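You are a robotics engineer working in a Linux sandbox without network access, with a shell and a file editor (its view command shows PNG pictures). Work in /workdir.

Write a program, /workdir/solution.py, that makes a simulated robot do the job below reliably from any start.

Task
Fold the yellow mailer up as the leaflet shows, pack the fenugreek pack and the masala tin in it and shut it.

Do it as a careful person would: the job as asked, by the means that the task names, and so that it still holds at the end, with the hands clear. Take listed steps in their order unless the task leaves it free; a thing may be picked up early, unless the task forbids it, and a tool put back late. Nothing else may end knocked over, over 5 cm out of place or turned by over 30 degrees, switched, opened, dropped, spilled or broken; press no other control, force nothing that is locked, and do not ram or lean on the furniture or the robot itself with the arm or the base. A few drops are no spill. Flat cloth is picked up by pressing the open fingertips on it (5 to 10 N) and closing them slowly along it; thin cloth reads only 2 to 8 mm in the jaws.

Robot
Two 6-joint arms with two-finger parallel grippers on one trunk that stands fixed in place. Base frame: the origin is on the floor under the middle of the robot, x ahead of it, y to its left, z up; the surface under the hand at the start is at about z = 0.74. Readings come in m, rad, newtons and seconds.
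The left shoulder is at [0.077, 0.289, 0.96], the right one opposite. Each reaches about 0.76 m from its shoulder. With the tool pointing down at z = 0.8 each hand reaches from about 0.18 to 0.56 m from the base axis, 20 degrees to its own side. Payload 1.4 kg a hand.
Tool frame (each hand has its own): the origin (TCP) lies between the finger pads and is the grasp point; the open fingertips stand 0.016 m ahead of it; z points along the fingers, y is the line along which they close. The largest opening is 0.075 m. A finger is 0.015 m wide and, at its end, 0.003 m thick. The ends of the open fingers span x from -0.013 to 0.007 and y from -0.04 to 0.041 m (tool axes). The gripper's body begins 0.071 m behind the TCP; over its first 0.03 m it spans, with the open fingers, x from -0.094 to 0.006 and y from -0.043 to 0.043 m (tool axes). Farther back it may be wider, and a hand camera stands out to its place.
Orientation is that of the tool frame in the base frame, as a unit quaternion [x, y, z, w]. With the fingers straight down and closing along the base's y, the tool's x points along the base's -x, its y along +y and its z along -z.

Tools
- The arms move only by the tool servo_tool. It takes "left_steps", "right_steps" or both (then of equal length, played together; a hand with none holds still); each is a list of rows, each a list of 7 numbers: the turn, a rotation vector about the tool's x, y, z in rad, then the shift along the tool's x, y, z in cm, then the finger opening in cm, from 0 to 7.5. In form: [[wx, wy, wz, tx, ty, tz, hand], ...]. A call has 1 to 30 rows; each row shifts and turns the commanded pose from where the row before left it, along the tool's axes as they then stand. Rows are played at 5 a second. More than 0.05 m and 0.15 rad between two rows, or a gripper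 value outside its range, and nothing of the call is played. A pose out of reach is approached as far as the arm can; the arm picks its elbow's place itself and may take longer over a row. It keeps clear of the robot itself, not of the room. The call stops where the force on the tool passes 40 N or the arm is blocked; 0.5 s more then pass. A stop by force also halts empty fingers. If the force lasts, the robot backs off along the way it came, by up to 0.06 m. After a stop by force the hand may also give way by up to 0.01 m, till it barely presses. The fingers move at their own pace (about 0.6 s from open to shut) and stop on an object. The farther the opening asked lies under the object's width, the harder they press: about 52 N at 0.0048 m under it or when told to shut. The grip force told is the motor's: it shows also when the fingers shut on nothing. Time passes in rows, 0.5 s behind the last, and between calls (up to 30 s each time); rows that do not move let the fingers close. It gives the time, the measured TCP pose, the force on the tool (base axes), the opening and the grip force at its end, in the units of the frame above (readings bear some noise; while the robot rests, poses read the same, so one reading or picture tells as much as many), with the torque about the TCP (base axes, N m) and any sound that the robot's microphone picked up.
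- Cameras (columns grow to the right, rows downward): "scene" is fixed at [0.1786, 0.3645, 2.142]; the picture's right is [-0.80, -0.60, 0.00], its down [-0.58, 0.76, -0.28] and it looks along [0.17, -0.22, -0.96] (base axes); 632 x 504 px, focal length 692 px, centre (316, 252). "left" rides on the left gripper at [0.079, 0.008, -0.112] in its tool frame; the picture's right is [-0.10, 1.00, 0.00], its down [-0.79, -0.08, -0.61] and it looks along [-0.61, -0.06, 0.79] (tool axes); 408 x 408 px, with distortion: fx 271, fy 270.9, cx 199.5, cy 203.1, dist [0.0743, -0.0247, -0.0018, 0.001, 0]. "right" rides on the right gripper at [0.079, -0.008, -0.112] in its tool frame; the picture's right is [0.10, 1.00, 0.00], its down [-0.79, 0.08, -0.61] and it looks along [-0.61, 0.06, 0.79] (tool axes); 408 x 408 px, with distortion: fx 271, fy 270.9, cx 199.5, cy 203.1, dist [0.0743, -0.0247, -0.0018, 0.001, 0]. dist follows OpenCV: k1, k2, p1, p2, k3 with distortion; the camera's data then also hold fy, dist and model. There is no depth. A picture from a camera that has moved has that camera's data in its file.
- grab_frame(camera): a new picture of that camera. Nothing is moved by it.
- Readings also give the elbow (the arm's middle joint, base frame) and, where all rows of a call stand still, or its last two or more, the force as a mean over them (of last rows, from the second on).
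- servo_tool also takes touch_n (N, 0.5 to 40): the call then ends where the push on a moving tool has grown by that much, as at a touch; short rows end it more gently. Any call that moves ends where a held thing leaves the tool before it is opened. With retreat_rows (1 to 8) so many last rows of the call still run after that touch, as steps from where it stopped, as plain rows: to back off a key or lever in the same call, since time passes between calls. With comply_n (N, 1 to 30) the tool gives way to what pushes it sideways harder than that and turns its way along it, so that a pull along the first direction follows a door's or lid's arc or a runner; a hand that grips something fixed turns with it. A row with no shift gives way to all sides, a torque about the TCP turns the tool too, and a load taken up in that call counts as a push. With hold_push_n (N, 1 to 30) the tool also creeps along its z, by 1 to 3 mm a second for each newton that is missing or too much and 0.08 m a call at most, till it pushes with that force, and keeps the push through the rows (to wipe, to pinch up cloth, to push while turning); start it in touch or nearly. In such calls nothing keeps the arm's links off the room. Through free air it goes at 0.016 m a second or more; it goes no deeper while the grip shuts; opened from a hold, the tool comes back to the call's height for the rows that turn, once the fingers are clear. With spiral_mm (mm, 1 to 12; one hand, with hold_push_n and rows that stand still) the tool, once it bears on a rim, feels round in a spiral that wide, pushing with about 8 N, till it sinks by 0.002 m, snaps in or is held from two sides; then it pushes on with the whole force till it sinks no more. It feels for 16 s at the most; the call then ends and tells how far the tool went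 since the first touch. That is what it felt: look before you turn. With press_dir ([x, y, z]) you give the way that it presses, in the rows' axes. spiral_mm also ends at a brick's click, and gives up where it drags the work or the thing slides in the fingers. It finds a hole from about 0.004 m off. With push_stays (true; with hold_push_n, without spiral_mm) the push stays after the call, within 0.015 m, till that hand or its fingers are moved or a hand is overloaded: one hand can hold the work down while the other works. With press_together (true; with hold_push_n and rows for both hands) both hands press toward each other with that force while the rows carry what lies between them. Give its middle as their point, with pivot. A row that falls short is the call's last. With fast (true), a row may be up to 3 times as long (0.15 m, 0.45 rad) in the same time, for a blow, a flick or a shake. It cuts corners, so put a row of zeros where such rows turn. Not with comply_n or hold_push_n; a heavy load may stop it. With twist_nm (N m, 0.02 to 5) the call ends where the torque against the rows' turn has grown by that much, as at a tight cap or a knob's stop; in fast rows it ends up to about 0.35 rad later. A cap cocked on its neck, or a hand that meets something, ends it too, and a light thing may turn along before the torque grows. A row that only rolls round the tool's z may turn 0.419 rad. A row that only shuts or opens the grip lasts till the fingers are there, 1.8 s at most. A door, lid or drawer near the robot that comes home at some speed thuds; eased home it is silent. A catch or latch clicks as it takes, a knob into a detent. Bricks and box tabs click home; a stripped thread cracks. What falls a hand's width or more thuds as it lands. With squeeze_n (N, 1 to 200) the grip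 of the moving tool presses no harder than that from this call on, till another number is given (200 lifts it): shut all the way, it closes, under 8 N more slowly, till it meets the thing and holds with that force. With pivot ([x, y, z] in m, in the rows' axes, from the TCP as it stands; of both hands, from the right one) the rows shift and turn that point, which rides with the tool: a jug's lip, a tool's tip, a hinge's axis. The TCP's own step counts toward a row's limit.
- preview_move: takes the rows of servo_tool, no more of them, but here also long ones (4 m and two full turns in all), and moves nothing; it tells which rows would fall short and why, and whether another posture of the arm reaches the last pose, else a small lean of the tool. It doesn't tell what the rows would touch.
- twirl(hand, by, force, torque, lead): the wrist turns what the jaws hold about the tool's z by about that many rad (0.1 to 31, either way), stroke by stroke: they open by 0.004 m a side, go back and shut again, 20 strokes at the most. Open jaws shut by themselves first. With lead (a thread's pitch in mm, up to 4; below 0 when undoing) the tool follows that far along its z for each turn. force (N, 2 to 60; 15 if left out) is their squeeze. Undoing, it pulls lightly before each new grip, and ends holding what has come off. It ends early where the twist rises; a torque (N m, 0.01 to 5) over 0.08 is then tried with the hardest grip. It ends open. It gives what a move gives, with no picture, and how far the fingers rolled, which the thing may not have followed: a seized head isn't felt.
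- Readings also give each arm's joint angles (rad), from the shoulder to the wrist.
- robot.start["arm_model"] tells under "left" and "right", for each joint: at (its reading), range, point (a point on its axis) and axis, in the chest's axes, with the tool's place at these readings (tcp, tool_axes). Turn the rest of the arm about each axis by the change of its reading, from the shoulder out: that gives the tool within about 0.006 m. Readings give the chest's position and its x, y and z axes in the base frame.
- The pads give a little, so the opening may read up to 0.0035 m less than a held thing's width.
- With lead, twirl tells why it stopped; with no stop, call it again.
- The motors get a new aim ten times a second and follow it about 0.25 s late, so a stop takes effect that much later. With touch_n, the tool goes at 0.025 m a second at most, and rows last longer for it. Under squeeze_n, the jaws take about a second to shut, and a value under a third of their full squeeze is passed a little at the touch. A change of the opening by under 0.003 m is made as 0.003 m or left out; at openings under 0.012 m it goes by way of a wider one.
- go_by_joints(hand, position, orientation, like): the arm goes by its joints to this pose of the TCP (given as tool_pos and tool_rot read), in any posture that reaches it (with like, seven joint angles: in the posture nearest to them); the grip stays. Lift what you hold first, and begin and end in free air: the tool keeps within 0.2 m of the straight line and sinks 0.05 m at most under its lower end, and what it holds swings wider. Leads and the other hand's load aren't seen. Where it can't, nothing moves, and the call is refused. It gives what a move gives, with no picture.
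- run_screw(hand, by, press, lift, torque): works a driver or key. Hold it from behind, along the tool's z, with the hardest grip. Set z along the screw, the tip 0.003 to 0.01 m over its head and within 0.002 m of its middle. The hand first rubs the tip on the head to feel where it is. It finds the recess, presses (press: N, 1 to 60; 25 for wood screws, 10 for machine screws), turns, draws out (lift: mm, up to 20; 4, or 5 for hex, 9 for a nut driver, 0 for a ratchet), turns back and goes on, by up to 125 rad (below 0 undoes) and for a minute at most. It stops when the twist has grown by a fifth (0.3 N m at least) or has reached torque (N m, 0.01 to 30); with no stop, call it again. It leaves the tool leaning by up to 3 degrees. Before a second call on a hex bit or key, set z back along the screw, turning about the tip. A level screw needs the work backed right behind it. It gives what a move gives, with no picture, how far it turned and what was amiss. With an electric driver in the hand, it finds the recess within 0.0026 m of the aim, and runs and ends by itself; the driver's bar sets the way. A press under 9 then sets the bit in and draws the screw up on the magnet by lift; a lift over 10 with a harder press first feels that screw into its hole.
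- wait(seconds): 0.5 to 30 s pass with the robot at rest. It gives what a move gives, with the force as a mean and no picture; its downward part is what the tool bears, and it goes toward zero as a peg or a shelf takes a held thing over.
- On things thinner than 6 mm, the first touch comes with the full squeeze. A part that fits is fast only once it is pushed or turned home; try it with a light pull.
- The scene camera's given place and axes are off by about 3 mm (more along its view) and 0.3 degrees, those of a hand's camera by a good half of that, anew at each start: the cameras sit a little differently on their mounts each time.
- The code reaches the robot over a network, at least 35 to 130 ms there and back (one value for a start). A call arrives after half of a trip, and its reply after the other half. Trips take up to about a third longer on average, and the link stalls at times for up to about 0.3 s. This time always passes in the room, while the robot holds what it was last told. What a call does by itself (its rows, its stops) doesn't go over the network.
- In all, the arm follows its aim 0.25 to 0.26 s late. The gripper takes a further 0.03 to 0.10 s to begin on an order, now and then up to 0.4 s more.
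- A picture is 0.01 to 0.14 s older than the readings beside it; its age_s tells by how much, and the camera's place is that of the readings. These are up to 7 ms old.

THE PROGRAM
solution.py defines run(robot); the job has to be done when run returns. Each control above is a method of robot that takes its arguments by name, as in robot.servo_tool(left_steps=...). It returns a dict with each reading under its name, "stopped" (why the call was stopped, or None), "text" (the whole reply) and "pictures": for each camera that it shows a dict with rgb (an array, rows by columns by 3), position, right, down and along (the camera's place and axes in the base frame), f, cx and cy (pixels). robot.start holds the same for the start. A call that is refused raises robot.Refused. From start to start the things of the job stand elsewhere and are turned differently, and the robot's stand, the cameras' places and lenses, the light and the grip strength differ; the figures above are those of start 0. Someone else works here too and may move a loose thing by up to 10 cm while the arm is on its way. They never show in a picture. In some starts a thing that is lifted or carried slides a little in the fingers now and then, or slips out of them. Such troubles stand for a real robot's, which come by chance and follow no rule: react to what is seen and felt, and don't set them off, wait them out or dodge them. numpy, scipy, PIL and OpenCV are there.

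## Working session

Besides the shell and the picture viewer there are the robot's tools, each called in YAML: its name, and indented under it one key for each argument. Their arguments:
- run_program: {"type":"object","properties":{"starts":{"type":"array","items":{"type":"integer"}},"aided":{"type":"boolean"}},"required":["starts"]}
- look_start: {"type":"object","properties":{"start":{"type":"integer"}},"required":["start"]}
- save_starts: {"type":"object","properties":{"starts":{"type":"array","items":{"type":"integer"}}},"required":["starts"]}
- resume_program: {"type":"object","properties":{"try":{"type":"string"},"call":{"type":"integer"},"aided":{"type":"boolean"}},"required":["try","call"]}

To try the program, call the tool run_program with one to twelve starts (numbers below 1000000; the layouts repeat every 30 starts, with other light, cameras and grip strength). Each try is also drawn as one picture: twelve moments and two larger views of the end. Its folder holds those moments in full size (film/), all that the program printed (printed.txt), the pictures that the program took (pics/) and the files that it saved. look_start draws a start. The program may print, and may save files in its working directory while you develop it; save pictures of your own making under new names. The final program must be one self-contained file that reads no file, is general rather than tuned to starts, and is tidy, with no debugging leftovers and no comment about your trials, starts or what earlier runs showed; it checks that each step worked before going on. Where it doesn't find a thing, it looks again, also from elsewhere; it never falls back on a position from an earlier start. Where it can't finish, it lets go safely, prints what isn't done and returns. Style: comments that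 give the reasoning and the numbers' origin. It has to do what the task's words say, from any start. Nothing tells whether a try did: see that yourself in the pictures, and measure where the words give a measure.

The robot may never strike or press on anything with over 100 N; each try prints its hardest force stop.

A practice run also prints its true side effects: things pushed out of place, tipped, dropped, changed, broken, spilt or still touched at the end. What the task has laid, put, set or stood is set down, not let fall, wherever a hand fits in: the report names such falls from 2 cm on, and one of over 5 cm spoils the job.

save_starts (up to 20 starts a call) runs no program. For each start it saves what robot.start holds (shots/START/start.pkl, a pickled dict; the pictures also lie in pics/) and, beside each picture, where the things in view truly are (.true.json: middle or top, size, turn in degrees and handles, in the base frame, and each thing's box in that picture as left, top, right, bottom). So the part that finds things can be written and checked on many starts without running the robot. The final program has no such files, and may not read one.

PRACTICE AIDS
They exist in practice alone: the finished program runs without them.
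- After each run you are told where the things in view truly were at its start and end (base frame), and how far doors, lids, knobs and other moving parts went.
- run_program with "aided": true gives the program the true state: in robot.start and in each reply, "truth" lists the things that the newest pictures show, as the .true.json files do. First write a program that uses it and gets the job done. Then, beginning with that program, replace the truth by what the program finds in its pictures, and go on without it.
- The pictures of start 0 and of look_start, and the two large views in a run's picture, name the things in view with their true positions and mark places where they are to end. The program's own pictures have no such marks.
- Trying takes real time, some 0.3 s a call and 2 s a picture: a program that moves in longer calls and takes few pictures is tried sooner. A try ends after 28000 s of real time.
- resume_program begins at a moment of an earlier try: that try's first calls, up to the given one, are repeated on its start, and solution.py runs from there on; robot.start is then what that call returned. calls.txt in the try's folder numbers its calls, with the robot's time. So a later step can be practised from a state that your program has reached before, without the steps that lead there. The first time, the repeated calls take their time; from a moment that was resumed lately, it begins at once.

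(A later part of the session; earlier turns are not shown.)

```bash
cd /workdir; cat src/d_sight.py; cat dev/lab.py dev/ed.py; nproc; free -g | head -2
```

```text
# ---------------------------------------------------------------- pictures
def project(picture, local):
    """Pixels of points given in the camera's axes."""
    x, y = np.moveaxis(local[..., :2] / np.maximum(local[..., 2:], 1e-3), -1, 0)
    if picture.get('dist') is not None:
        k1, k2, p1, p2, k3 = picture['dist']
        r2 = np.minimum(x * x + y * y, 1.6)
        gain = 1 + k1 * r2 + k2 * r2 ** 2 + k3 * r2 ** 3
        x, y = x * gain + 2 * p1 * x * y + p2 * (r2 + 2 * x * x), y * gain + p1 * (r2 + 2 * y * y) + 2 * p2 * x * y
    return np.stack([picture['f'] * x + picture['cx'], picture.get('fy', picture['f']) * y + picture['cy']], -1)


def sample(image, pixels):
    pixels = np.asarray(pixels, np.float32).reshape(-1, pixels.shape[-2], 2)
    return cv2.remap(image, pixels, None, cv2.INTER_LINEAR)


def disc(radius):
    return cv2.getStructuringElement(cv2.MORPH_ELLIPSE, (2 * radius + 1,) * 2)


def camera_pose(picture):
    axes = Rotation.from_matrix(np.array([picture[key] for key in ('right', 'down', 'along')]).T).as_matrix()
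    return frame(axes, np.array(picture['position']) * 1000)


def hand_parts(opening):
    """Convex pieces of the hand, each as its corners."""
    sections = finger_points(opening).reshape(2, len(FINGER), 4, 3)
    return [finger[i:i + 2].reshape(-1, 3) for finger in sections for i in range(len(FINGER) - 1)] \
        + list(CORNERS.reshape(len(BLOCKS), 8, 3))


class View:
    """A picture with its camera's pose; seen is 1 where neither arm is in the way."""

    def __init__(self, picture, hands, rider=None):
        self.picture, self.pose, self.rider = picture, camera_pose(picture), rider
        if rider:
            self.pose = rider.pose() @ shift(rider.seat) @ inverse(rider.read_pose) @ self.pose
        self.colour = cv2.GaussianBlur(picture['rgb'].astype(np.float32), (0, 0), 0.6)
        red, green, blue = np.moveaxis(self.colour, -1, 0)
        self.yellow = np.clip((np.minimum(red, green * 1.25) - blue) / (np.maximum(red, green) * 0.6 + 90), 0, 1)
        hidden = np.zeros(red.shape, np.uint8)
        for hand in hands:
            parts = [moved(hand.pose(), part) for part in [hand.load] + hand_parts(hand.width)]
            if hand is rider:
                parts = parts[:-len(BLOCKS) + 1]
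                hidden[300:] = 1
            else:
                joints = hand.placed(hand.q)[1]
                ball = unit(lattice(-np.ones(3), np.ones(3), 0.7)) * 55
                parts += [np.vstack([a + ball, b + ball]) for a, b in zip(joints, joints[1:])]
            for part in parts:
                local = moved(inverse(self.pose), part)
                local = local[local[:, 2] > 15]
                if len(local):
                    cv2.fillConvexPoly(hidden, cv2.convexHull(project(picture, local).round().astype(np.int32)), 1)
        self.seen = 1 - cv2.dilate(hidden, disc(7 if rider else 4)).astype(np.float32)
        self.layers = np.dstack([self.yellow, np.log(red + green + 30), self.seen])
        self.pivot = (rider.pose() if rider else self.pose)[:3, 3]
        self.doubt = rider.spread() if rider else np.eye(6) / 1e6

    def pixels(self, points):
        return project(self.picture, moved(inverse(self.pose), points))


def fingertip(view, near):
    """Pixel of the dark point that juts up into a light patch of the picture, or None."""
    (x, y), zoom = near.round().astype(int), 4
    patch = cv2.resize(view.picture['rgb'][y - 16:y + 24, x - 16:x + 16, :2].mean(-1).astype(np.float32), None,
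                       fx=zoom, fy=zoom, interpolation=cv2.INTER_CUBIC)
    dark, light = np.percentile(patch, 3), np.median(patch[:20])
    mask = cv2.morphologyEx((patch < (dark + light) / 2).astype(np.uint8), cv2.MORPH_OPEN, np.ones((7, 7), np.uint8))
    labels = cv2.connectedComponents(mask)[1]
    rows, columns = np.nonzero(labels == np.bincount(labels[-1], minlength=2)[1:].argmax() + 1)
    if light - dark < 50 or not len(rows) or rows.min() < 2:
        return None
    return np.array([x - 16.5 + (columns[rows < rows.min() + 4 * zoom].mean() + 0.5) / zoom, y - 16.5 + rows.min() / zoom])


def seat_of(view):
    """How far a hand's camera sits from its given place (tool axes), by where it sees the open fingertips; or None."""
    hand = view.rider
    mount = inverse(hand.read_pose) @ camera_pose(view.picture)
    tips = np.array([(6.5, s * (hand.width / 2 + 1.5), 15.3) for s in (-1, 1)])

    def pixels(seat):
        return project(view.picture, moved(inverse(mount), tips - seat))

    found = [fingertip(view, near) for near in pixels(np.zeros(3))]
    if any(one is None for one in found):
        return None
    fit = least_squares(lambda seat: (pixels(seat) - found).ravel(), np.zeros(3))
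    return fit.x if abs(fit.fun).max() < 1.2 and abs(fit.x).max() < 7 else None


# ---------------------------------------------------------------- the table
CELL, FIRST_CELL = 4, np.array([100, -700])
CELLS = np.stack(np.meshgrid(np.arange(100, 900, CELL), np.arange(-700, 800, CELL), indexing='ij'), -1)


def from_above(view, image, height=0):
    return sample(image, view.pixels(flat(CELLS) + (TABLE + height) * Z))


def cell_of(points):
    index = np.round((points[..., :2] - FIRST_CELL) / CELL).astype(int)
    return tuple(np.moveaxis(np.clip(index, 0, np.array(CELLS.shape[:2]) - 1), -1, 0))


def footprint(outlines, place, shape=CELLS.shape[:2], first=FIRST_CELL):
    mask = np.zeros(shape, np.uint8)
    for outline in outlines:
        corners = (moved(lying(*place), flat(outline))[:, 1::-1] - first[::-1]) / CELL
        cv2.fillConvexPoly(mask, np.round(corners * 16).astype(np.int32), 1, shift=4)
    return mask


def best_match(image, outlines, holes, yaws):
    """(score, place) of the shape that is most like 1 in an image from above, with -1 in its holes and around it."""
    half, best = int(np.linalg.norm(np.vstack(outlines), axis=1).max() / CELL) + 5, (-1, None)
    image = np.pad(image, half)
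    for yaw in yaws:
        whole, hole = (footprint(shapes, (0, 0, yaw), (2 * half + 1,) * 2, np.full(2, -half * CELL)).astype(np.float32)
                       for shapes in (outlines, holes))
        inner = whole - hole
        around = cv2.dilate(whole, disc(3)) - inner
        pattern = (inner / inner.sum() - around / around.sum()) / 2
        _, score, _, (j, i) = cv2.minMaxLoc(cv2.matchTemplate(image, pattern, cv2.TM_CCORR))
        best = max(best, (score, (*CELLS[i, j], yaw)))
    return best[0], np.array(best[1], float)


def find_blank(view):
    yellow = from_above(view, (view.yellow * 5 - 1.5).clip(-1, 1) * view.seen)
    return best_match(yellow, list(OUTLINE.values()), [], range(-180, 180, 4))


def rectangle(length, width):
    return np.array([(-1, -1), (1, -1), (1, 1), (-1, 1)]) * (length, width) / 2


PACK, TIN = 'fenugreek pack', 'masala tin'
# Length, width and height; the white label's length and width; weights of log red, green and blue that pick out the colour.
ITEMS = {PACK: ((110, 54, 18), (92, 37), [(-1, 1, 0), (0, 2, -2)]), TIN: ((85, 52, 18), (68, 34), [(1, -2, 1), (1, 0, -1)])}
BOARD = 9


def hue(view, name):
    """1 where a picture has an item's colour, -1 where it has not."""
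    shade = np.log(view.colour + 10)
    light = (view.colour.min(-1) > 70) & (view.yellow < 0.2)
    grey = np.median(shade[light], axis=0) if light.any() else 0
    return (((shade - grey) @ np.float32(ITEMS[name][2]).T).min(-1) * 6 - 1).clip(-1, 1)


def find_item(view, name, foot=BOARD):
    size, label, _ = ITEMS[name]
    image = from_above(view, hue(view, name) * view.seen, foot + size[2])
    return best_match(image, [rectangle(*size[:2])], [rectangle(*label)], range(-90, 90, 6))


class Ground:
    """Where the table ends in front, where it is free, and how high the things on it may stand."""

    def __init__(self, view, box, items):
        blank = cv2.dilate(footprint(OUTLINE.values(), place_of(box)), disc(3))
        known = from_above(view, view.seen) > 0.99
        colour = cv2.GaussianBlur(np.log(from_above(view, view.colour) + 10), (0, 0), 1)
        tint = colour - np.median(colour[known & (cv2.dilate(blank, disc(6)) > blank)], axis=0)
        # The bare table changes only slowly in brightness, under soft shadows, and hardly at all in tint.
        busy = (np.hypot(*np.gradient(colour.mean(-1))) > 0.04) | (np.ptp(tint, axis=-1) > 0.25)
        plain = cv2.morphologyEx((known & ~busy) | blank, cv2.MORPH_OPEN, disc(3))
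        labels = cv2.connectedComponents(plain, connectivity=4)[1]
        free = labels == labels[cell_of(box[:3, 3])]
        bright = free & (tint.mean(-1) > -0.4)
        first = bright.argmax(0)
        columns = np.flatnonzero(bright.any(0) & known[np.maximum(first - 5, 0), range(len(first))])
        self.edge = min(np.percentile(np.r_[CELLS[first[columns], 0, 0], box[0, 3]], 30) - 8, box[0, 3] - 90)
        front = CELLS[..., 0] < self.edge + 25
        self.margin = cv2.distanceTransform((free | front).astype(np.uint8), cv2.DIST_L2, 3) * CELL
        things = cv2.morphologyEx((known & busy & ~free & ~front).astype(np.uint8), cv2.MORPH_CLOSE, disc(5))
        # The board with what lies on it stands 27 mm high, cloths and the leaflet's lower part up to 120 mm.
        low = np.min([np.linalg.norm(CELLS - place[:2], axis=-1) for place in items], 0) < 115
        self.height = cv2.dilate(cv2.morphologyEx(things, cv2.MORPH_OPEN, disc(3)) * np.where(low, 28, 120).astype(np.uint8), disc(2))

    def above(self, points):
        """How far points lie above the things on the table."""
        height = self.height[cell_of(points)]
        return np.where(height > 0, points[..., 2] - TABLE - height, 99)

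    def bears(self, box, angles):
        """Whether the box can lie there: its floor on the table and all of it clear of other things."""
        points = moved(box, cloud(angles)[::3])
        corners = moved(box, flat(OUTLINE['floor']))
        return (corners[..., 0].min(-1) > self.edge - 10) & (self.margin[cell_of(points)].min(-1) > 3)


# ---------------------------------------------------------------- fitting the box to pictures
SLOTS = [anticlockwise([(s * 94, t * 18), (s * 100, t * 18), (s * 100, t * 45), (s * 94, t * 45)])[::-1]
         for s in (1, -1) for t in (1, -1)]


def lineage(name):
    return [name] + lineage(PANELS[name][0]) if PANELS[name][0] else []


def edge_table():
    """Points on the panels' outlines, their outward normals, their panels and the panel joined there (-1: cut edge)."""
    rows = []
    for name, outline in [*OUTLINE.items(), *(('floor', slot) for slot in SLOTS)]:
        for point, normal in zip(*rim(outline, 5)):
            u, v = abs(point[0]), point[1]
            # The thumb notch and the locking tabs are not in the outlines.
            if (u < 12 and v < -120) or (u > 234 and 16 < abs(v) < 47):
                continue
            joined = [INDEX[to] for to in NAMES if to != name and outside(to, point + normal) < 0]
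            rows.append((point, normal, INDEX[name], (joined + [-1])[0] if outline is OUTLINE[name] else -1))
    return [np.array(column) for column in zip(*rows)]


EDGE_POINT, EDGE_NORMAL, EDGE_PANEL, EDGE_JOINED = edge_table()
RIDES_ON = np.array([[to in lineage(name) for to in NAMES] for name in NAMES])
CREASE_POINT, _, CREASE_AXIS = map(np.array, zip(*[crease(name) for name in NAMES[1:2] + NAMES[1:]]))


def first_hit(panels, eye, rays):
    """For each ray, the panel that it meets first (-1: none) and how far away."""
    far = np.full((len(NAMES) + 1, len(rays)), 1e6, np.float32)
    for i, name in enumerate(NAMES):
        start, way = moved(inverse(panels[i]), eye), rays @ panels[i, :3, :3]
        run = (HALF * np.sign(start[2]) - start[2]) / (way[:, 2] + 1e-9)
        far[i + 1] = np.where((run > 0) & (outside(name, start + way * run[:, None]) < 0), run, 2e6)
    return far.argmin(0) - 1, far.min(0)


class Fit:
    """The box's place, its creases' angles and the errors of the cameras' poses, fitted to the card's edges.
    x holds them in this order, the errors as a turn (degrees) about each view's pivot and a shift (mm)."""

    def __init__(self, views, place, angles, spreads):
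        self.views = views
        self.prior = np.r_[place, [angles.get(name, 0) for name in NAMES], np.zeros(6 * len(views))]
        self.weight = np.linalg.inv(block_diag(np.diag(np.square(spreads) + 1e-6), *(view.doubt for view in views)))
        self.x = self.prior.copy()

    def error(self, k):
        return slice(3 + len(NAMES) + 6 * k, 9 + len(NAMES) + 6 * k)

    def angles(self):
        return dict(zip(NAMES[1:], self.x[4:]))

    def panels(self):
        return lying(*self.x[:3]) @ folded(self.angles())

    def camera(self, k):
        view, error = self.views[k], self.x[self.error(k)]
        return shift(view.pivot + error[3:]) @ frame(from_rotvec(np.radians(error[:3]))) @ shift(-view.pivot) @ view.pose

    def edges(self, k, panels):
        """The edges that a view should show: their panels, their points on the face turned to the camera, the way
        out across them, and whether more card lies beyond."""
        view, camera = self.views[k], self.camera(k)
        eye, normals = camera[:3, 3], panels[:, :3, 2]
        face = np.sign(((eye - panels[:, :3, 3]) * normals).sum(1))
        spots = EDGE_POINT + np.outer(face[EDGE_PANEL], HALF * Z)
        rays = unit(carried(panels, EDGE_PANEL, spots) - eye)
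        local = rays @ camera[:3, :3]
        some = np.flatnonzero((local[:, 2] > 0.55) & (abs((rays * normals[EDGE_PANEL]).sum(1)) > 0.05)
                              & (sample(view.seen, project(view.picture, local)[None])[0] > 0.9))
        rays, own, joined = rays[some], EDGE_PANEL[some], EDGE_JOINED[some]
        outward = (panels[own, :3, :3] @ EDGE_NORMAL[some, :, None])[..., 0]
        across = unit(np.cross(np.cross(normals[own], outward), rays))
        across *= np.sign((across * outward).sum(1, keepdims=True))
        steps = np.array([-0.6, 1.2, 3])[:, None, None] / view.picture['f']
        inner, near, beyond = first_hit(panels, eye, (rays + across * steps).reshape(-1, 3))[0].reshape(3, -1)
        # Between panels that lie nearly parallel there is no step in the shading.
        alike = (beyond >= 0) & (abs((normals[own] * normals[beyond]).sum(1)) > cos(22))
        good = (inner == own) & ((near == beyond) | (near < 0)) & ~alike & ~((joined == beyond) & (joined > own))
        return own[good], spots[some][good], across[good], beyond[good] >= 0

    def measure(self, k, panels, edges, reach):
        """Where the picture has these edges (pixels outward), how clear they are there (0 to 1), and how many pixels
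        a millimetre in each direction makes."""
        view, back, (own, spots, across, inside) = self.views[k], inverse(self.camera(k)), edges
        points = carried(panels, own, spots)
        pixels, *nudged = project(view.picture, moved(back, points + np.vstack([np.zeros(3), np.eye(3)])[:, None]))
        rates = np.stack([one - pixels for one in nudged], 1)
        normal = unit((rates * across[..., None]).sum(1))
        steps = np.arange(-reach - 1.5, reach + 1.6, 0.5)
        yellow, shade, seen = np.moveaxis(sample(view.layers, pixels[:, None] + normal[:, None] * steps[:, None]), -1, 0)
        step = np.where(inside[:, None], abs(shade[:, :-4] - shade[:, 4:]) / 0.12 * (np.maximum(yellow[:, :-4], yellow[:, 4:]) > 0.3),
                        (yellow[:, :-4] - yellow[:, 4:]) / 0.2 * (yellow[:, 4:] < 0.45))
        step *= (seen[:, :-4] > 0.9) & (seen[:, 4:] > 0.9)
        before, here, after, steps = step[:, :-2], step[:, 1:-1], step[:, 2:], steps[3:-3]
        peaks = np.where((here >= before) & (here >= after), np.minimum(here, 1.5 + 0.1 * here), 0)
        rows, best = np.arange(len(own)), (peaks * np.exp(-0.5 * (steps / reach) ** 2)).argmax(1)
        a, b, c = before[rows, best], here[rows, best], after[rows, best]
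        found = steps[best] + 0.5 * np.clip(0.5 * (a - c) / np.minimum(a - 2 * b + c, -1e-6), -1, 1)
        return found, np.clip(peaks[rows, best] * 1.6 - 0.6, 0, 1), (rates * normal[:, None]).sum(-1), points

    def slopes(self, k, panels, own, rate, points):
        """How many pixels outward each edge point moves for each entry of x."""
        slopes, moment = np.zeros((len(own), len(self.x))), np.cross(points, rate)
        hinges, axes = carried(panels, np.arange(len(NAMES)), CREASE_POINT), (panels[:, :3, :3] @ CREASE_AXIS[..., None])[..., 0]
        slopes[:, :2] = rate[:, :2]
        slopes[:, 2] = np.radians(np.cross(points - panels[0, :3, 3], rate)[:, 2])
        slopes[:, 3:3 + len(NAMES)] = np.radians(moment @ axes.T - rate @ np.cross(axes, hinges).T) * RIDES_ON[own]
        slopes[:, self.error(k)] = -np.c_[np.radians(np.cross(points - self.views[k].pivot, rate)), rate]
        return slopes

    def refine(self, reaches):
        """Draw the model's edges onto the pictures', searching less far each time."""
        for turn_, reach in enumerate(reaches):
            panels = self.panels()
            if turn_ % 2 == 0:
                shown = [self.edges(k, panels) for k in range(len(self.views))]
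            rows = []
            for k, edges in enumerate(shown):
                if len(edges[0]):
                    found, clear, rate, points = self.measure(k, panels, edges, reach)
                    # The card's outline is known to about half a millimetre, a picture's edge to a third of a pixel.
                    noise = np.hypot(max(0.35, reach / 6), np.linalg.norm(rate, axis=1) * 0.5) * np.where(edges[3], 1.5, 1)
                    rows.append((self.slopes(k, panels, edges[0], rate, points), found, clear, noise, np.full(len(found), k), edges[0]))
            if not rows:
                raise Trouble('the box is out of sight')
            slopes, found, clear, noise, self.view_of, self.panel_of = map(np.concatenate, zip(*rows))
            change = np.zeros(len(self.x))
            for slack in (4, 2, 1.5, 1.5):
                # Neighbouring points share their errors, so that some six of them count as one.
                trust = clear / (1 + ((found - slopes @ change) / noise / slack) ** 2) / noise ** 2 / 6
                self.sureness = slopes.T @ (slopes * trust[:, None]) + self.weight
                change = np.linalg.solve(self.sureness, slopes.T @ (trust * found) + self.weight @ (self.prior - self.x))
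            self.x = self.x + change
            self.miss = found - slopes @ change
            self.met = clear * (abs(self.miss) < 1 + 1.5 * noise)
        return self
import sys,time,pickle,glob,os; sys.path[:0]=['/workdir/dev','/workdir']
exec(''.join(open('/workdir/src/'+f).read() for f in('a_geometry.py','b_ways.py','c_motion.py','d_sight.py')))
np.set_printoptions(precision=1,suppress=True,linewidth=170)
def logs(run,start='*'): return pickle.load(open(glob.glob('/workdir/runs/%03d_start%s'%(run,start))[0]+'/log.pkl','rb'))[1]
def mkview(l,raw=False,seat=None):
    n,c,rd,r,ang,box=l[:6]; H={h:Hand(h,rd) for h in SIDES}
    if len(l)>6:
        for h in H:
            for k in('seat',) if raw else l[6][h]: H[h].__dict__[k]=l[6][h][k]
    if seat is not None and c in H: H[c].seat=seat[c]
    return View(r['pictures'][c],H.values(),H.get(c))
def draw(f,k,zoom=1,crop=None):
    v=f.views[k]; P=f.panels(); own,spots,across,inside=f.edges(k,P); im=v.picture['rgb'][...,::-1].copy(); im=(255*(im/255.)**.8).astype(np.uint8); im[v.seen<.5]//=2
    q=project(v.picture,moved(inverse(f.camera(k)),carried(P,own,spots))); o=np.zeros(2)
    if not v.rider:
        c=project(v.picture,moved(inverse(f.camera(k)),P[0,:3,3]+(30,0,30))); zoom=408/(v.picture['f']/np.linalg.norm(P[0,:3,3]-v.pose[:3,3])*560); o=204-c*zoom
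    elif zoom!=1: o=204-q.mean(0)*zoom
    im=cv2.warpAffine(im,np.array([[zoom,0,o[0]],[0,zoom,o[1]]],float),(408,408),flags=cv2.INTER_CUBIC)
    if len(own):
        found,clear,_,_=f.measure(k,P,(own,spots,across,inside),2)
        for p,a,b,i in zip(q*zoom+o,found,clear,inside): cv2.circle(im,tuple(p.round().astype(int).tolist()),1,((255,0,0) if i else (0,160,0)) if b>.5 and abs(a)<1.5 else (0,0,255),-1)
    return im
def sheet(ims,nc=4):
    ims=list(ims)
    while len(ims)%nc and len(ims)>nc: ims.append(ims[0]*0)
    cv2.imwrite('/workdir/v/a.png',np.vstack([np.hstack(ims[k:k+nc]) for k in range(0,len(ims),nc)]))
def sub(f,a,b,n=1):
    s=open(f).read(); assert s.count(a)>=1,(f,a); open(f,'w').write(s.replace(a,b) if n==0 else s.replace(a,b,n))
def between(f,a,b,new):
    s=open(f).read(); i=s.index(a); j=s.index(b,i) if b else len(s); open(f,'w').write(s[:i]+new+s[j:])
A,B,C,D,E,F,XX='src/a_geometry.py','src/b_ways.py','src/c_motion.py','src/d_sight.py','src/e_job.py','dev/d_aid.py','dev/x.py'
2
               total        used        free      shared  buff/cache   available
Mem:               3           0           3           0           0           3
```

```bash
cd /workdir; ls runs | tail -12; for s in 5 8 3; do echo "#### $s"; cut -c1-170 runs/073_start$s/out.txt | head -70; done
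```

```text
072_start10
072_start19
072_start5
072_start8
073_start0
073_start10
073_start13
073_start19
073_start21
073_start3
073_start5
073_start8
#### 5
9 look l [-1.5  3.  -0.1 -3.8  0.7 -7.5] 0.98 of 230 [-0.8  4.3  5.6]
10 look r [ -1.6  -6.4   1.7 -10.6   3.2  -1. ] 0.88 of 255 [-4.7 -1.9  0.1]
10 == t=20 [ 369.   42. -112.] B(3 -2 0)
-- back wall not lifted 0
plan 2.00 left room 44 [-113 84 14 h4 l12,-19]
plan 2.00 left room 26 [-113 82 18 h6 l12,-27]
12 look l [-0.1 -0.4 -0.8  3.4  2.1  8.1] 0.83 of 111
16 settle [[-1,0,-2],[0,-2,-1],[0,-2,-1],[0,-1,0]]
TROUBLE the jaws found no edge [63.6 64.  63.6 64.  64.  62.  61.6]
37 look l [-1.2 -0.7  1.1  8.6  3.5 -0.8] 0.88 of 289
38 == t=62 [ 335.   50. -101.] B(5 -35 11)
-- back wall not lifted 1
plan 2.00 left room 44 [-113 84 14 h176 l-12,-19]
plan 1.15 right room 18 [113 82 18 h-5 l-11,-27]
46 settle [[5,-5,-3],[3,-2,-2],[2,-2,-1],[1,-2,-1],[2,-3,-1]]
 engaged [64.  66.3] span 70.4
52 r 107 90 4 F -1 2 25 w66 BW=3
53 r 107 88 8 F -1 2 25 w66 BW=11
54 r 109 82 15 F -2 3 19 w44 B(0 3 0) tilt2 BW=3
TROUBLE the edge slipped [65.9 65.5 44.5]
61 == t=102 [ 319.   59. -111.] B(-6 -17 -10)
-- back wall not lifted 2
plan 2.00 left room 44 [-113 83 14 h176 l-12,-19]
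plan 1.49 left room 19 [-113 81 18 h163 l-34,-23]
68 settle [[1,-3,-10],[-3,-1,-3],[0,1,1],[1,0,1]]
74 !! ['the right forearm leant on something, up to 5 N']
76 !! ['the right forearm leant on something, up to 5 N']
78 !! ['the right forearm leant on something, up to 5 N']
80 !! ['the right forearm leant on something, up to 5 N']
81 !! ['the right forearm leant on something, up to 4 N']
82 !! ['the right forearm leant on something, up to 5 N']
TROUBLE the jaws found no edge [62.  64.4 64.  64.  63.6 63.2 60.8]
84 !! ['the right forearm leant on something, up to 6 N']
90 == t=146 [ 308.   64. -105.] B(-1 -12 6)
-- back wall not lifted 3
plan 1.80 left room 46 [-113 84 14 h180 l-0,-20]
plan 1.14 left room 11 [-113 83 16 h-171 l22,-22]
97 settle [[32,45,-11],[26,32,-7],[-27,-40,0],[-23,-37,0],[-8,-5,4]]
99 !! ['stopped in row 2 (left hand): the force on the tool passed its limit at 42 N (the readings are from after the stop); the commanded pose is now the measured one']
99 l -105 94 3 F 1 -0 4 w75 B(26 33 -1) BW=0
TROUBLE the left arm was stopped: stopped in row 2 (left hand): the force on the tool passed its limit at 42 N (the readings are from after the stop); the commanded pose 
106 == t=167 [ 333.   30. -107.] B(26 33 -1)
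-- back wall not lifted 4
plan 2.00 left room 44 [-113 84 14 h176 l-12,-19]
plan 1.27 right room 23 [-113 82 18 h12 l24,-25]
112 !! ['stopped in row 2 (right hand): the force on the tool passed its limit at 40 N (the readings are from after the stop); the commanded pose is now the measured one'
TROUBLE the right arm was stopped: stopped in row 2 (right hand): the force on the tool passed its limit at 40 N (the readings are from after the stop); the commanded pos
113 l -233 -85 303 F 2 -1 -1 w75 tilt2 BW=2
119 == t=190 [ 331.   28. -107.] B(2 -1 0)
-- back wall not lifted 5
plan 2.00 left room 44 [-113 84 14 h176 l-12,-19]
plan 1.30 right room 23 [-113 82 18 h12 l24,-25]
128 settle [[-2,1,3],[-2,2,2],[-1,1,2],[-1,1,4],[-2,0,5]]
 engaged [62.8 68.6] span 70.4
134 r -108 85 -2 F -2 2 18 w68 BW=5 LBE=2
135 r -107 89 3 F -3 3 16 w58 B(-0 -2 -1) BW=14
136 r -107 85 13 F -5 4 10 w56 B(-0 -3 -1) BW=34 LBE=-3
137 !! ['stopped in row 11 (right hand): the arm was blocked; the commanded pose is now the measured one']
137 r -105 72 26 F 0 -0 -0 w56 B(2 -12 -4) BW=60 LBE=-1
TROUBLE the right arm was stopped: stopped in row 11 (right hand): the arm was blocked; the commanded pose is now the measured one
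138 l -196 -141 301 F 2 -2 -1 w75 B(2 -12 -4) LOW=2
139 r -87 32 38 F -3 -0 -3 w75 B(22 -56 -2) tilt1 LOW=-1 BW=21
145 == t=245 [ 272.   29. -111.] B(16 -57 -4) LOW=1
-- lid not lifted 0
drag [ 272.   29. -111.] [ 360.  200. -111.]
156 == t=274 [ 353.  194. -114.] B(8 -4 -3)
plan 1.57 right room 22 [-80 -30 2 h0 l-15,-10] [138 198 29 h-49 l45,30]
163 r 135 47 125 F -1 5 -2 w0 B(10 -30 -16) BW=66 RLW=4 L=6
165 r 160 196 114 F 3 -5 0 w0 B(11 -31 -16) BW=30 RLW=1 L=1
171 == t=304 [ 320.  197. -130.] B(11 -31 -16)
#### 8
9 look l [-0.2  2.3 -0.7 -1.5 -4.  -4.9] 0.86 of 290 [-3.  -1.3  2.8]
10 look r [ -0.   -4.5   3.5 -12.8  11.   12.4] 0.97 of 241 [-2.9 -0.7  4.4]
10 == t=19 [437. 282. -67.] B(1 -4 1)
-- back wall not lifted 0
plan 2.00 left room 44 [-113 84 14 h4 l12,-19]
plan 1.99 left room 26 [113 82 18 h174 l-12,-27]
19 settle [[1,2,-2],[0,0,-2],[-1,-2,-2],[1,0,3],[0,-3,-5]]
25 l 109 90 -2 F 1 4 23 w73 RLW=2
29 l 110 90 -1 F 3 5 22 w74 RLW=0
TROUBLE the jaws found no edge [63.2 64.4 64.7 64.7 62.  62.  61.6]
42 look r [ 0.4 -1.1 -0.6 -2.8 -7.9 -3.1] 0.88 of 241
42 == t=74 [318. 352. -58.] B(-111 -82 9)
-- back wall not lifted 1
plan 2.00 left room 44 [113 84 14 h176 l-12,-19]
plan 2.00 left room 26 [113 82 18 h174 l-12,-27]
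50 settle [[95,75,-35],[-84,-37,-14],[-24,-23,4],[2,-2,3],[6,3,3]]
52 !! ['stopped in row 2 (left hand): the force on the tool passed its limit at 47 N (the readings are from after the stop); the commanded pose is now the measured one']
TROUBLE the left arm was stopped: stopped in row 2 (left hand): the force on the tool passed its limit at 47 N (the readings are from after the stop); the commanded pose 
58 == t=99 [441. 295. -57.] B(65 47 1)
-- back wall not lifted 2
plan 2.00 left room 44 [-113 84 14 h176 l-12,-19]
plan 1.85 left room 26 [-113 82 18 h174 l-12,-27]
65 settle [[6,3,2],[4,3,2],[3,3,2],[2,2,2],[-4,-3,2]]
 engaged [63.2 67.1] span 70.4
71 l -112 87 2 F 1 2 26 w67 B(1 2 -1) BW=4
72 l -112 89 7 F 0 1 21 w61 B(1 2 -1) BW=10 LBE=10
73 l -111 85 18 F 1 6 6 w55 BW=30
74 !! ['stopped in row 11 (left hand): the held thing left the tool; the commanded pose is now the measured one']
74 l -112 66 28 F 1 1 2 w45 B(0 -9 -1) tilt1 BW=15 LBE=-0
TROUBLE the left arm was stopped: stopped in row 11 (left hand): the held thing left the tool; the commanded pose is now the measured one
82 == t=143 [432. 289. -57.] B(0 -11 -0)
-- back wall not lifted 3
plan 1.85 left room 44 [-113 82 16 h175 l-12,-23]
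plan 1.76 left room 28 [-113 79 21 h180 l-0,-32]
89 settle [[0,6,3],[-1,1,1],[-1,-3,-2],[0,-5,-2],[-1,-1,0]]
90 l -113 85 5 F -1 1 6 w73 BW=11
 engaged [72.5] span 70.7
93 l -113 81 6 F 0 2 24 w72 BW=18
94 l -111 83 11 F -1 3 14 w56 B(1 -3 1) BW=20
95 l -111 74 20 F 1 5 8 w56 B(1 -9 -0) BW=40
96 l -113 63 27 F 1 1 11 w56 B(0 -12 -1) BW=59
 levered 58 [71.8 56.2 56.2 56.2]
97 l -112 64 30 F 1 3 10 w62 B(0 -12 -1) BW=18
103 == t=186 [422. 282. -58.] B(0 -12 -1)
-- lid not lifted 0
drag [422. 282. -58.] [420. 200. -58.]
113 == t=207 [423. 211. -56.] B(-8 8 2)
plan 0.20 left room 17 [80 -30 2 h-0 l-14,-25] [-78 262 41 h-81 l-63,-10]
122 l -80 35 197 F -3 4 -1 w0 BW=93 L=8
124 l -122 212 137 F 0 -1 -2 w0 BW=44 L=1
130 == t=247 [424. 212. -56.] 
-- front wall not lifted 0
plan 2.00 left room 44 [-35 -87 14 h-176 l-12,19]
plan 1.18 left room 21 [60 -86 16 h-170 l-24,22]
138 settle [[2,6,2],[1,2,1],[-1,0,0]]
TROUBLE the jaws found no edge [62.4 62.8 62.8 62.4 61.6 61.2 61.2]
154 l 1 -113 9 F 3 2 -1 w75 B(-12 -5 -2) BW=41
160 == t=299 [392. 258. -64.] B(-56 -1 -8)
-- front wall not lifted 1
plan 1.84 left room 42 [35 -87 14 h-176 l-12,19]
plan 0.91 left room 21 [60 -86 16 h-170 l-24,22]
164 l 1 -132 -1 F -2 -6 38 w74 BW=39
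165 !! ['stopped in row 4 (left hand): the force on the tool passed its limit at 44 N (the readings are from after the stop); the commanded pose is now the measured one']
TROUBLE the left arm was stopped: stopped in row 4 (left hand): the force on the tool passed its limit at 44 N (the readings are from after the stop); the commanded pose 
172 == t=321 [392. 258. -64.] 
-- front wall not lifted 2
plan 1.84 left room 42 [35 -87 14 h-176 l-12,19]
plan 1.01 left room 21 [60 -86 16 h-170 l-24,22]
179 settle [[7,6,6],[6,6,6],[-4,-2,1],[-3,-2,-1],[-1,-2,-2]]
180 !! ['stopped in row 3 (left hand): the force on the tool passed its limit at 40 N (the readings are from after the stop); the commanded pose is now the measured one']
#### 3
8 look l [-1.2 -2.8  1.2 -0.5 -7.6  8.1] 0.95 of 263 [ 0.2 -1.2  1. ]
9 look r [ 0.9  0.3 -2.3  1.8 -2.2  0.7] 0.95 of 250 [0.4 0.5 3.2]
9 == t=12 [400.  69. -68.] 
-- back wall not lifted 0
plan 2.00 left room 44 [-113 84 14 h176 l-12,-19]
plan 2.00 left room 26 [-113 82 18 h174 l-12,-27]
11 look l [ 0.2 -0.3  0.4 -5.6  4.7 -6.2] 0.76 of 67
16 settle [[2,3,1],[-1,-1,-2],[1,2,2],[1,1,2],[1,1,2]]
 engaged [63.5 67. ] span 70.4
22 l -113 91 4 F -1 1 21 w67 B(0 3 -1) BW=4
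23 l -112 93 9 F -0 1 17 w56 B(0 3 -1) BW=10 LBE=11
24 l -114 81 17 F 2 5 8 w55 B(-0 -5 -1) BW=28
25 l -117 66 27 F -1 2 12 w55 B(-1 -11 -1) BW=54
 levered 58 [66.7 55.6 55.4 55.1]
26 l -113 68 31 F -1 2 5 w62 B(-1 -11 -1) BW=16 LBE=-0
31 == t=50 [389.  66. -69.] B(-1 -11 -1)
-- lid not lifted 0
plan 0.48 left room 17 [80 -30 1 h30 l-0,-10] [-78 263 34 h-81 l-63,-10]
39 l -80 35 201 F -0 4 -0 w0 BW=93 L=9
41 l -121 218 138 F -0 4 -1 w0 BW=44 L=1
47 == t=94 [389.  66. -69.] 
-- front wall not lifted 0
plan 1.95 left room 44 [-35 -87 14 h-176 l-12,19]
plan 1.31 left room 21 [60 -86 16 h-170 l-24,22]
56 settle [[2,1,3],[2,0,3],[2,0,2],[1,1,1],[0,-1,1]]
TROUBLE the jaws found no edge [64.  63.7 63.7 63.5 61.3 61.6 64.3]
72 l 16 -102 6 F 4 2 1 w75 B(-19 -0 -3) BW=42
78 == t=140 [378.  92. -73.] B(-28 -1 -4)
-- front wall not lifted 1
plan 1.64 left room 42 [35 -87 14 h-176 l-12,19]
plan 1.20 left room 32 [35 -86 16 h-170 l-24,22]
79 !! ['stopped in row 10 (left hand): the force on the tool passed its limit at 40 N (the readings are from after the stop); the commanded pose is now the measured one']
TROUBLE the left arm was stopped: stopped in row 10 (left hand): the force on the tool passed its limit at 40 N (the readings are from after the stop); the commanded pose
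86 == t=153 [378.  92. -73.] 
-- front wall not lifted 2
plan 1.64 left room 42 [35 -87 14 h-176 l-12,19]
plan 1.20 left room 32 [35 -86 16 h-170 l-24,22]
92 settle [[3,4,0],[-2,-1,-1],[-1,0,0]]
 engaged [64.3 69.7] span 70.4
98 l 26 -92 0 F -2 -4 26 w69 FW=5
99 l 27 -93 5 F -2 -2 25 w65 FW=14
100 l 31 -84 13 F -2 -1 23 w43 FW=0
TROUBLE the edge slipped [69.4 65.1 42.7]
101 l 10 -73 19 F 2 -2 6 w67 B(-18 18 -1) BW=40
107 == t=190 [407. 129. -75.] B(-27 39 -2)
-- front wall not lifted 3
plan 1.68 left room 28 [-60 -87 14 h-171 l-24,18]
plan 1.68 left room 28 [-60 -87 14 h-171 l-24,18]
110 !! ['stopped in row 3 (left hand): the force on the tool passed its limit at 52 N (the readings are from after the stop); the commanded pose is now the measured one']
TROUBLE the left arm was stopped: stopped in row 3 (left hand): the force on the tool passed its limit at 52 N (the readings are from after the stop); the commanded pose 
117 == t=203 [407. 129. -75.] 
-- front wall not lifted 4
plan 1.69 left room 28 [-60 -87 14 h-171 l-24,18]
plan 1.69 left room 28 [-60 -87 14 h-171 l-24,18]
124 settle [[7,9,5],[1,1,3],[-2,-2,0],[2,1,0],[1,1,0]]
 engaged [63.2 67.8] span 70.4
130 l -68 -96 1 F -1 -5 27 w68 FW=5
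131 l -66 -94 6 F -1 -4 26 w64 FW=14
132 l -64 -84 13 F -0 -2 22 w43 B(0 -2 -0) FW=0
TROUBLE the edge slipped [67.8 64.3 42.7]
139 == t=239 [427. 145. -82.] B(-10 23 -7)
-- front wall not lifted 5
drag [427. 145. -82.] [380. 160. -82.]
142 !! ['stopped in row 4 (left hand): the force on the tool passed its limit at 43 N (the readings are from after the stop); the commanded pose is now the measured one']
TROUBLE the left arm was stopped: stopped in row 4 (left hand): the force on the tool passed its limit at 43 N (the readings are from after the stop); the commanded pose 
149 == t=256 [428. 145. -82.] 
-- front wall not lifted 6
drag [428. 145. -82.] [380. 160. -82.]
153 l -21 -58 1 F 2 7 13 w0 B(-14 -34 -1) BW=39
158 == t=272 [392. 154. -83.] B(8 11 -1)
```

```bash
cd /workdir; for r in 070 071 072; do for d in runs/${r}_*; do echo "#### $d"; grep -n -A7 -E "wall not lifted" $d/out.txt | grep -vE "look|settle|^--$" | cut -c1-130 | head -24; done; done 2>/dev/null | head -150; grep -n "def bite" -A32 /tmp/src_0530/e_job.py
```

```text
#### runs/070_start19
#### runs/071_start0
#### runs/071_start10
#### runs/071_start21
#### runs/071_start3
#### runs/071_start5
#### runs/071_start8
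#### runs/072_start0
4:-- back wall not lifted 0
5-plan 2.00 left room 44 [-113 84 14 h176 l-12,-19]
6-plan 1.90 left room 26 [113 82 18 h174 l-12,-27]
8- tilt 58 engaged 68.4 (22, 14)
9-19 l 109 63 23 F 1 -0 10 w54 B(0 2 -0) BW=3
10-27 == t=57 [400. 167. -63.] B(0 2 -0)
11:-- back wall not lifted 1
12-plan 2.00 left room 44 [-113 84 14 h176 l-12,-19]
13-plan 1.88 left room 26 [113 82 18 h174 l-12,-27]
15- tilt 58 engaged 68.8 (24, 17)
16-40 l 107 70 24 F 1 2 11 w56 B(-1 -3 -0) BW=60 RBE=5
17-41 l 107 72 31 F -1 2 2 w62 B(-1 -3 -0) BW=18 RBE=-0
18-48 == t=98 [397. 167. -63.] B(-1 -3 -0)
19:-- front wall not lifted 0
20-plan 2.00 left room 44 [-35 -87 14 h-176 l-12,19]
21-plan 1.06 left room 23 [35 -85 18 h-168 l-24,25]
23- tilt 58 engaged 69.9 (22, 14)
24-60 l 30 -77 24 F 1 -4 16 w54 FW=11
25-67 == t=135 [397. 168. -63.] 
26:-- front wall not lifted 1
27-plan 2.00 left room 31 [-60 -86 16 h-175 l-12,23]
28-plan 1.29 left room 24 [-35 -83 20 h-167 l-24,28]
30- tilt 58 engaged 69.6 (24, 17)
31-79 l -39 -76 27 F -1 -5 15 w58 FW=65
#### runs/072_start10
4:-- back wall not lifted 0
5-plan 2.00 left room 44 [-113 84 14 h176 l-12,-19]
6-plan 2.00 left room 26 [-113 82 18 h174 l-12,-27]
9- tilt 58 engaged 69.3 (22, 14)
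11-25 == t=36 [498. 188. -65.] 
12:-- back wall not lifted 1
13-plan 2.00 left room 44 [-113 84 14 h176 l-12,-19]
14-plan 2.00 left room 26 [-113 82 18 h174 l-12,-27]
16- tilt 58 engaged 68.7 (24, 17)
17-36 l -113 65 27 F 1 2 8 w54 LBE=4
18-42 == t=61 [498. 189. -66.] 
19:-- back wall not lifted 2
20-plan 2.00 left room 44 [-113 84 14 h176 l-12,-19]
21-plan 2.00 left room 26 [-113 82 18 h174 l-12,-27]
23- tilt 58 engaged 68.6 (20, 12)
24-51 l -114 66 27 F 1 3 8 w54 LBE=6
25-57 == t=84 [497. 190. -66.] 
26:-- back wall not lifted 3
27-plan 2.00 left room 44 [-113 84 14 h176 l-12,-19]
28-plan 2.00 left room 26 [-113 82 18 h174 l-12,-27]
30- tilt 58 engaged 70.6 (25, 15)
31-68 l -113 64 28 F 1 2 9 w56 B(-1 2 0) LBE=8
32-74 == t=111 [498. 192. -66.] B(-1 2 0)
33:-- back wall not lifted 4
#### runs/072_start19
4:-- back wall not lifted 0
5-plan 2.00 left room 44 [-113 84 14 h176 l-12,-19]
6-plan 2.00 right room 26 [113 82 18 h6 l12,-27]
7- tilt 58 engaged 71.1 (22, 14)
8-18 r 113 66 28 F -2 2 10 w53 BW=2 RBE=3
9-24 == t=44 [355.  82. -91.] 
10:-- back wall not lifted 1
11-plan 2.00 left room 44 [-113 84 14 h176 l-12,-19]
12-plan 2.00 left room 26 [113 82 18 h174 l-12,-27]
13-31 l 112 87 0 F 2 1 8 w75 tilt2 RBE=-0
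14-33 l 109 86 -6 F 0 -4 27 w67 BW=-0
15- tilt 58 engaged 67.4 (24, 17)
16-34 l 112 63 21 F 2 2 8 w53 B(-3 -1 -1) RBE=3
17-41 == t=81 [354.  85. -92.] B(-3 -1 -1)
18:-- back wall not lifted 2
19-plan 2.00 left room 44 [-113 84 14 h176 l-12,-19]
20-plan 2.00 right room 26 [113 82 18 h6 l12,-27]
22- tilt 58 engaged 69.0 (20, 12)
23-50 r 113 68 26 F -1 3 9 w54 B(2 -2 1) BW=3
24-57 == t=110 [352.  83. -91.] B(2 -2 1)
25:-- back wall not lifted 3
26-plan 2.00 left room 44 [-113 84 14 h176 l-12,-19]
27-plan 1.99 right room 26 [113 82 18 h6 l12,-27]
29- tilt 58 engaged 71.2 (25, 15)
#### runs/072_start5
4:-- back wall not lifted 0
5-plan 2.00 left room 44 [-113 84 14 h4 l12,-19]
6-plan 2.00 left room 26 [-113 82 18 h6 l12,-27]
8- tilt 58 engaged 67.5 (22, 14)
10-25 == t=49 [ 372.   42. -112.] B(-1 3 0)
11:-- back wall not lifted 1
12-plan 2.00 left room 44 [-113 84 14 h4 l12,-19]
13-plan 2.00 left room 26 [-113 82 18 h6 l12,-27]
15- tilt 58 engaged 67.9 (24, 17)
16-41 == t=76 [ 372.   42. -112.] 
17:-- back wall not lifted 2
18-plan 2.00 left room 44 [-113 84 14 h4 l12,-19]
19-plan 2.00 left room 26 [-113 82 18 h6 l12,-27]
21- tilt 58 engaged 67.5 (20, 12)
22-56 == t=101 [ 372.   43. -112.] 
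23:-- back wall not lifted 3
24-plan 2.00 left room 44 [-113 84 14 h4 l12,-19]
25-plan 2.00 left room 26 [-113 82 18 h6 l12,-27]
27- tilt 58 engaged 67.1 (25, 15)
28-72 == t=127 [ 371.   44. -112.] 
29:-- back wall not lifted 4
30-plan 2.00 left room 44 [-113 84 14 h4 l12,-19]
31-plan 2.00 left room 26 [-113 82 18 h6 l12,-27]
33- tilt 58 engaged 68.3 (22, 14)
#### runs/072_start8
4:-- back wall not lifted 0
5-plan 2.00 left room 44 [-113 84 14 h4 l12,-19]
6-plan 1.98 left room 26 [113 82 18 h174 l-12,-27]
7- tilt 58 engaged 70.6 (22, 14)
9-28 == t=59 [438. 282. -67.] 
10:-- back wall not lifted 1
11-plan 2.00 left room 44 [-113 84 14 h4 l12,-19]
12-plan 2.00 left room 26 [-113 82 18 h6 l12,-27]
13- tilt 58 engaged 67.1 (24, 17)
14-41 == t=84 [438. 282. -67.] 
15:-- back wall not lifted 2
16-plan 2.00 left room 44 [-113 84 14 h4 l12,-19]
17-plan 2.00 left room 26 [-113 82 18 h6 l12,-27]
19- tilt 58 engaged 66.7 (20, 12)
20-57 == t=111 [437. 282. -66.] 
21:-- back wall not lifted 3
22-plan 2.00 left room 44 [-113 84 14 h4 l12,-19]
23-plan 2.00 left room 26 [-113 82 18 h6 l12,-27]
25- tilt 58 engaged 68.6 (25, 15)
26-73 == t=138 [437. 283. -66.] 
27:-- back wall not lifted 4
28-plan 2.00 left room 44 [-113 84 14 h4 l12,-19]
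29-plan 2.00 left room 26 [-113 82 18 h6 l12,-27]
31- tilt 58 engaged 67.9 (22, 14)
163:    def bite(self, name, places, width, touching, attempt):
164-        tilts = {tilt: bite_ways(name, self.angles, places, width, touching, tilt) for tilt in (58, 50, 42)}
165-        self.plan(tilts[42])
166-        most = next((tilt for tilt in (58, 50) if (choose(self.hands, self.box, self.ground, tilts[tilt]) or [-9])[0] > 0.9), 42)
167-        hand, i, _ = self.plan(tilts[most], drags=0)
168-        bite = tilts[most].details[i]
169-        first, span = bite.first, bite.span
170-        self.travel(hand, self.box @ bite.pose(first, 28), bite.opening)
171-        self.look(hand)
172-        self.move(hand, [bite.pose(first, 9)], step=20)
173-        self.settle(hand)
174-        inner = TIP + Y * bite.inward * span / 2
175-        point = (inner + TIP) / 2 if first < 0 else inner
176-        press, squeeze = BITES[attempt % len(BITES)]
177-        down = bite.pose(first, 2.5)
178-        self.move(hand, [down, (down, None, -3 * Z)], point, hold=1)
179-        self.move(hand, [(bite.pose(first, 4), None, -press * part * Z) for part in (0.5, 1)], point, hold=0)
180-        self.move(hand, [(bite.pose(first, 4), span - 4, -press * Z)], point, squeeze_n=squeeze)
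181-        note(' tilt', most, 'engaged %.1f' % hand.width, (press, squeeze))
182-        stops = [(bite.pose(first + more, 4, span), span - less, -press * Z) for more, less in ((2, 4), (4, 7), (6, 7), (9, 11), (14, 16))]
183-        self.move(hand, stops + [(bite.pose(most, 3.5, span), None, -press * Z)], inner, swing=0.045, hold=0, squeeze_n=squeeze)
184-        self.move(hand, [(bite.pose(most, 4, span), hand.width + 7, -5 * Z)], inner, hold=3)
185-        self.move(hand, [bite.pose(most, 4, span), bite.pose(most - 5, 6, span) @ shift(-14 * Z), bite.pose(0.6 * most, 40, span), bite.pose(10, 75)], inner)
186-        self.review()
187-
188-    def fold(self, name, changes, entry, also, holds, dwell, back, press=0):
189-        """Pinch a panel and carry it through these changes of the creases, then part of the way back."""
190-        path = [dict(self.angles)] + [{**self.angles, **change} for change in changes]
191-        entry = {**self.angles, **entry}
192-        work = pinch_ways(name, path, entry, also)
193-        hold = holds and hold_ways(path, holds)
194-        hand, i, j = self.plan(work, hold)
195-        helper = self.hands[other(hand.side)]
```

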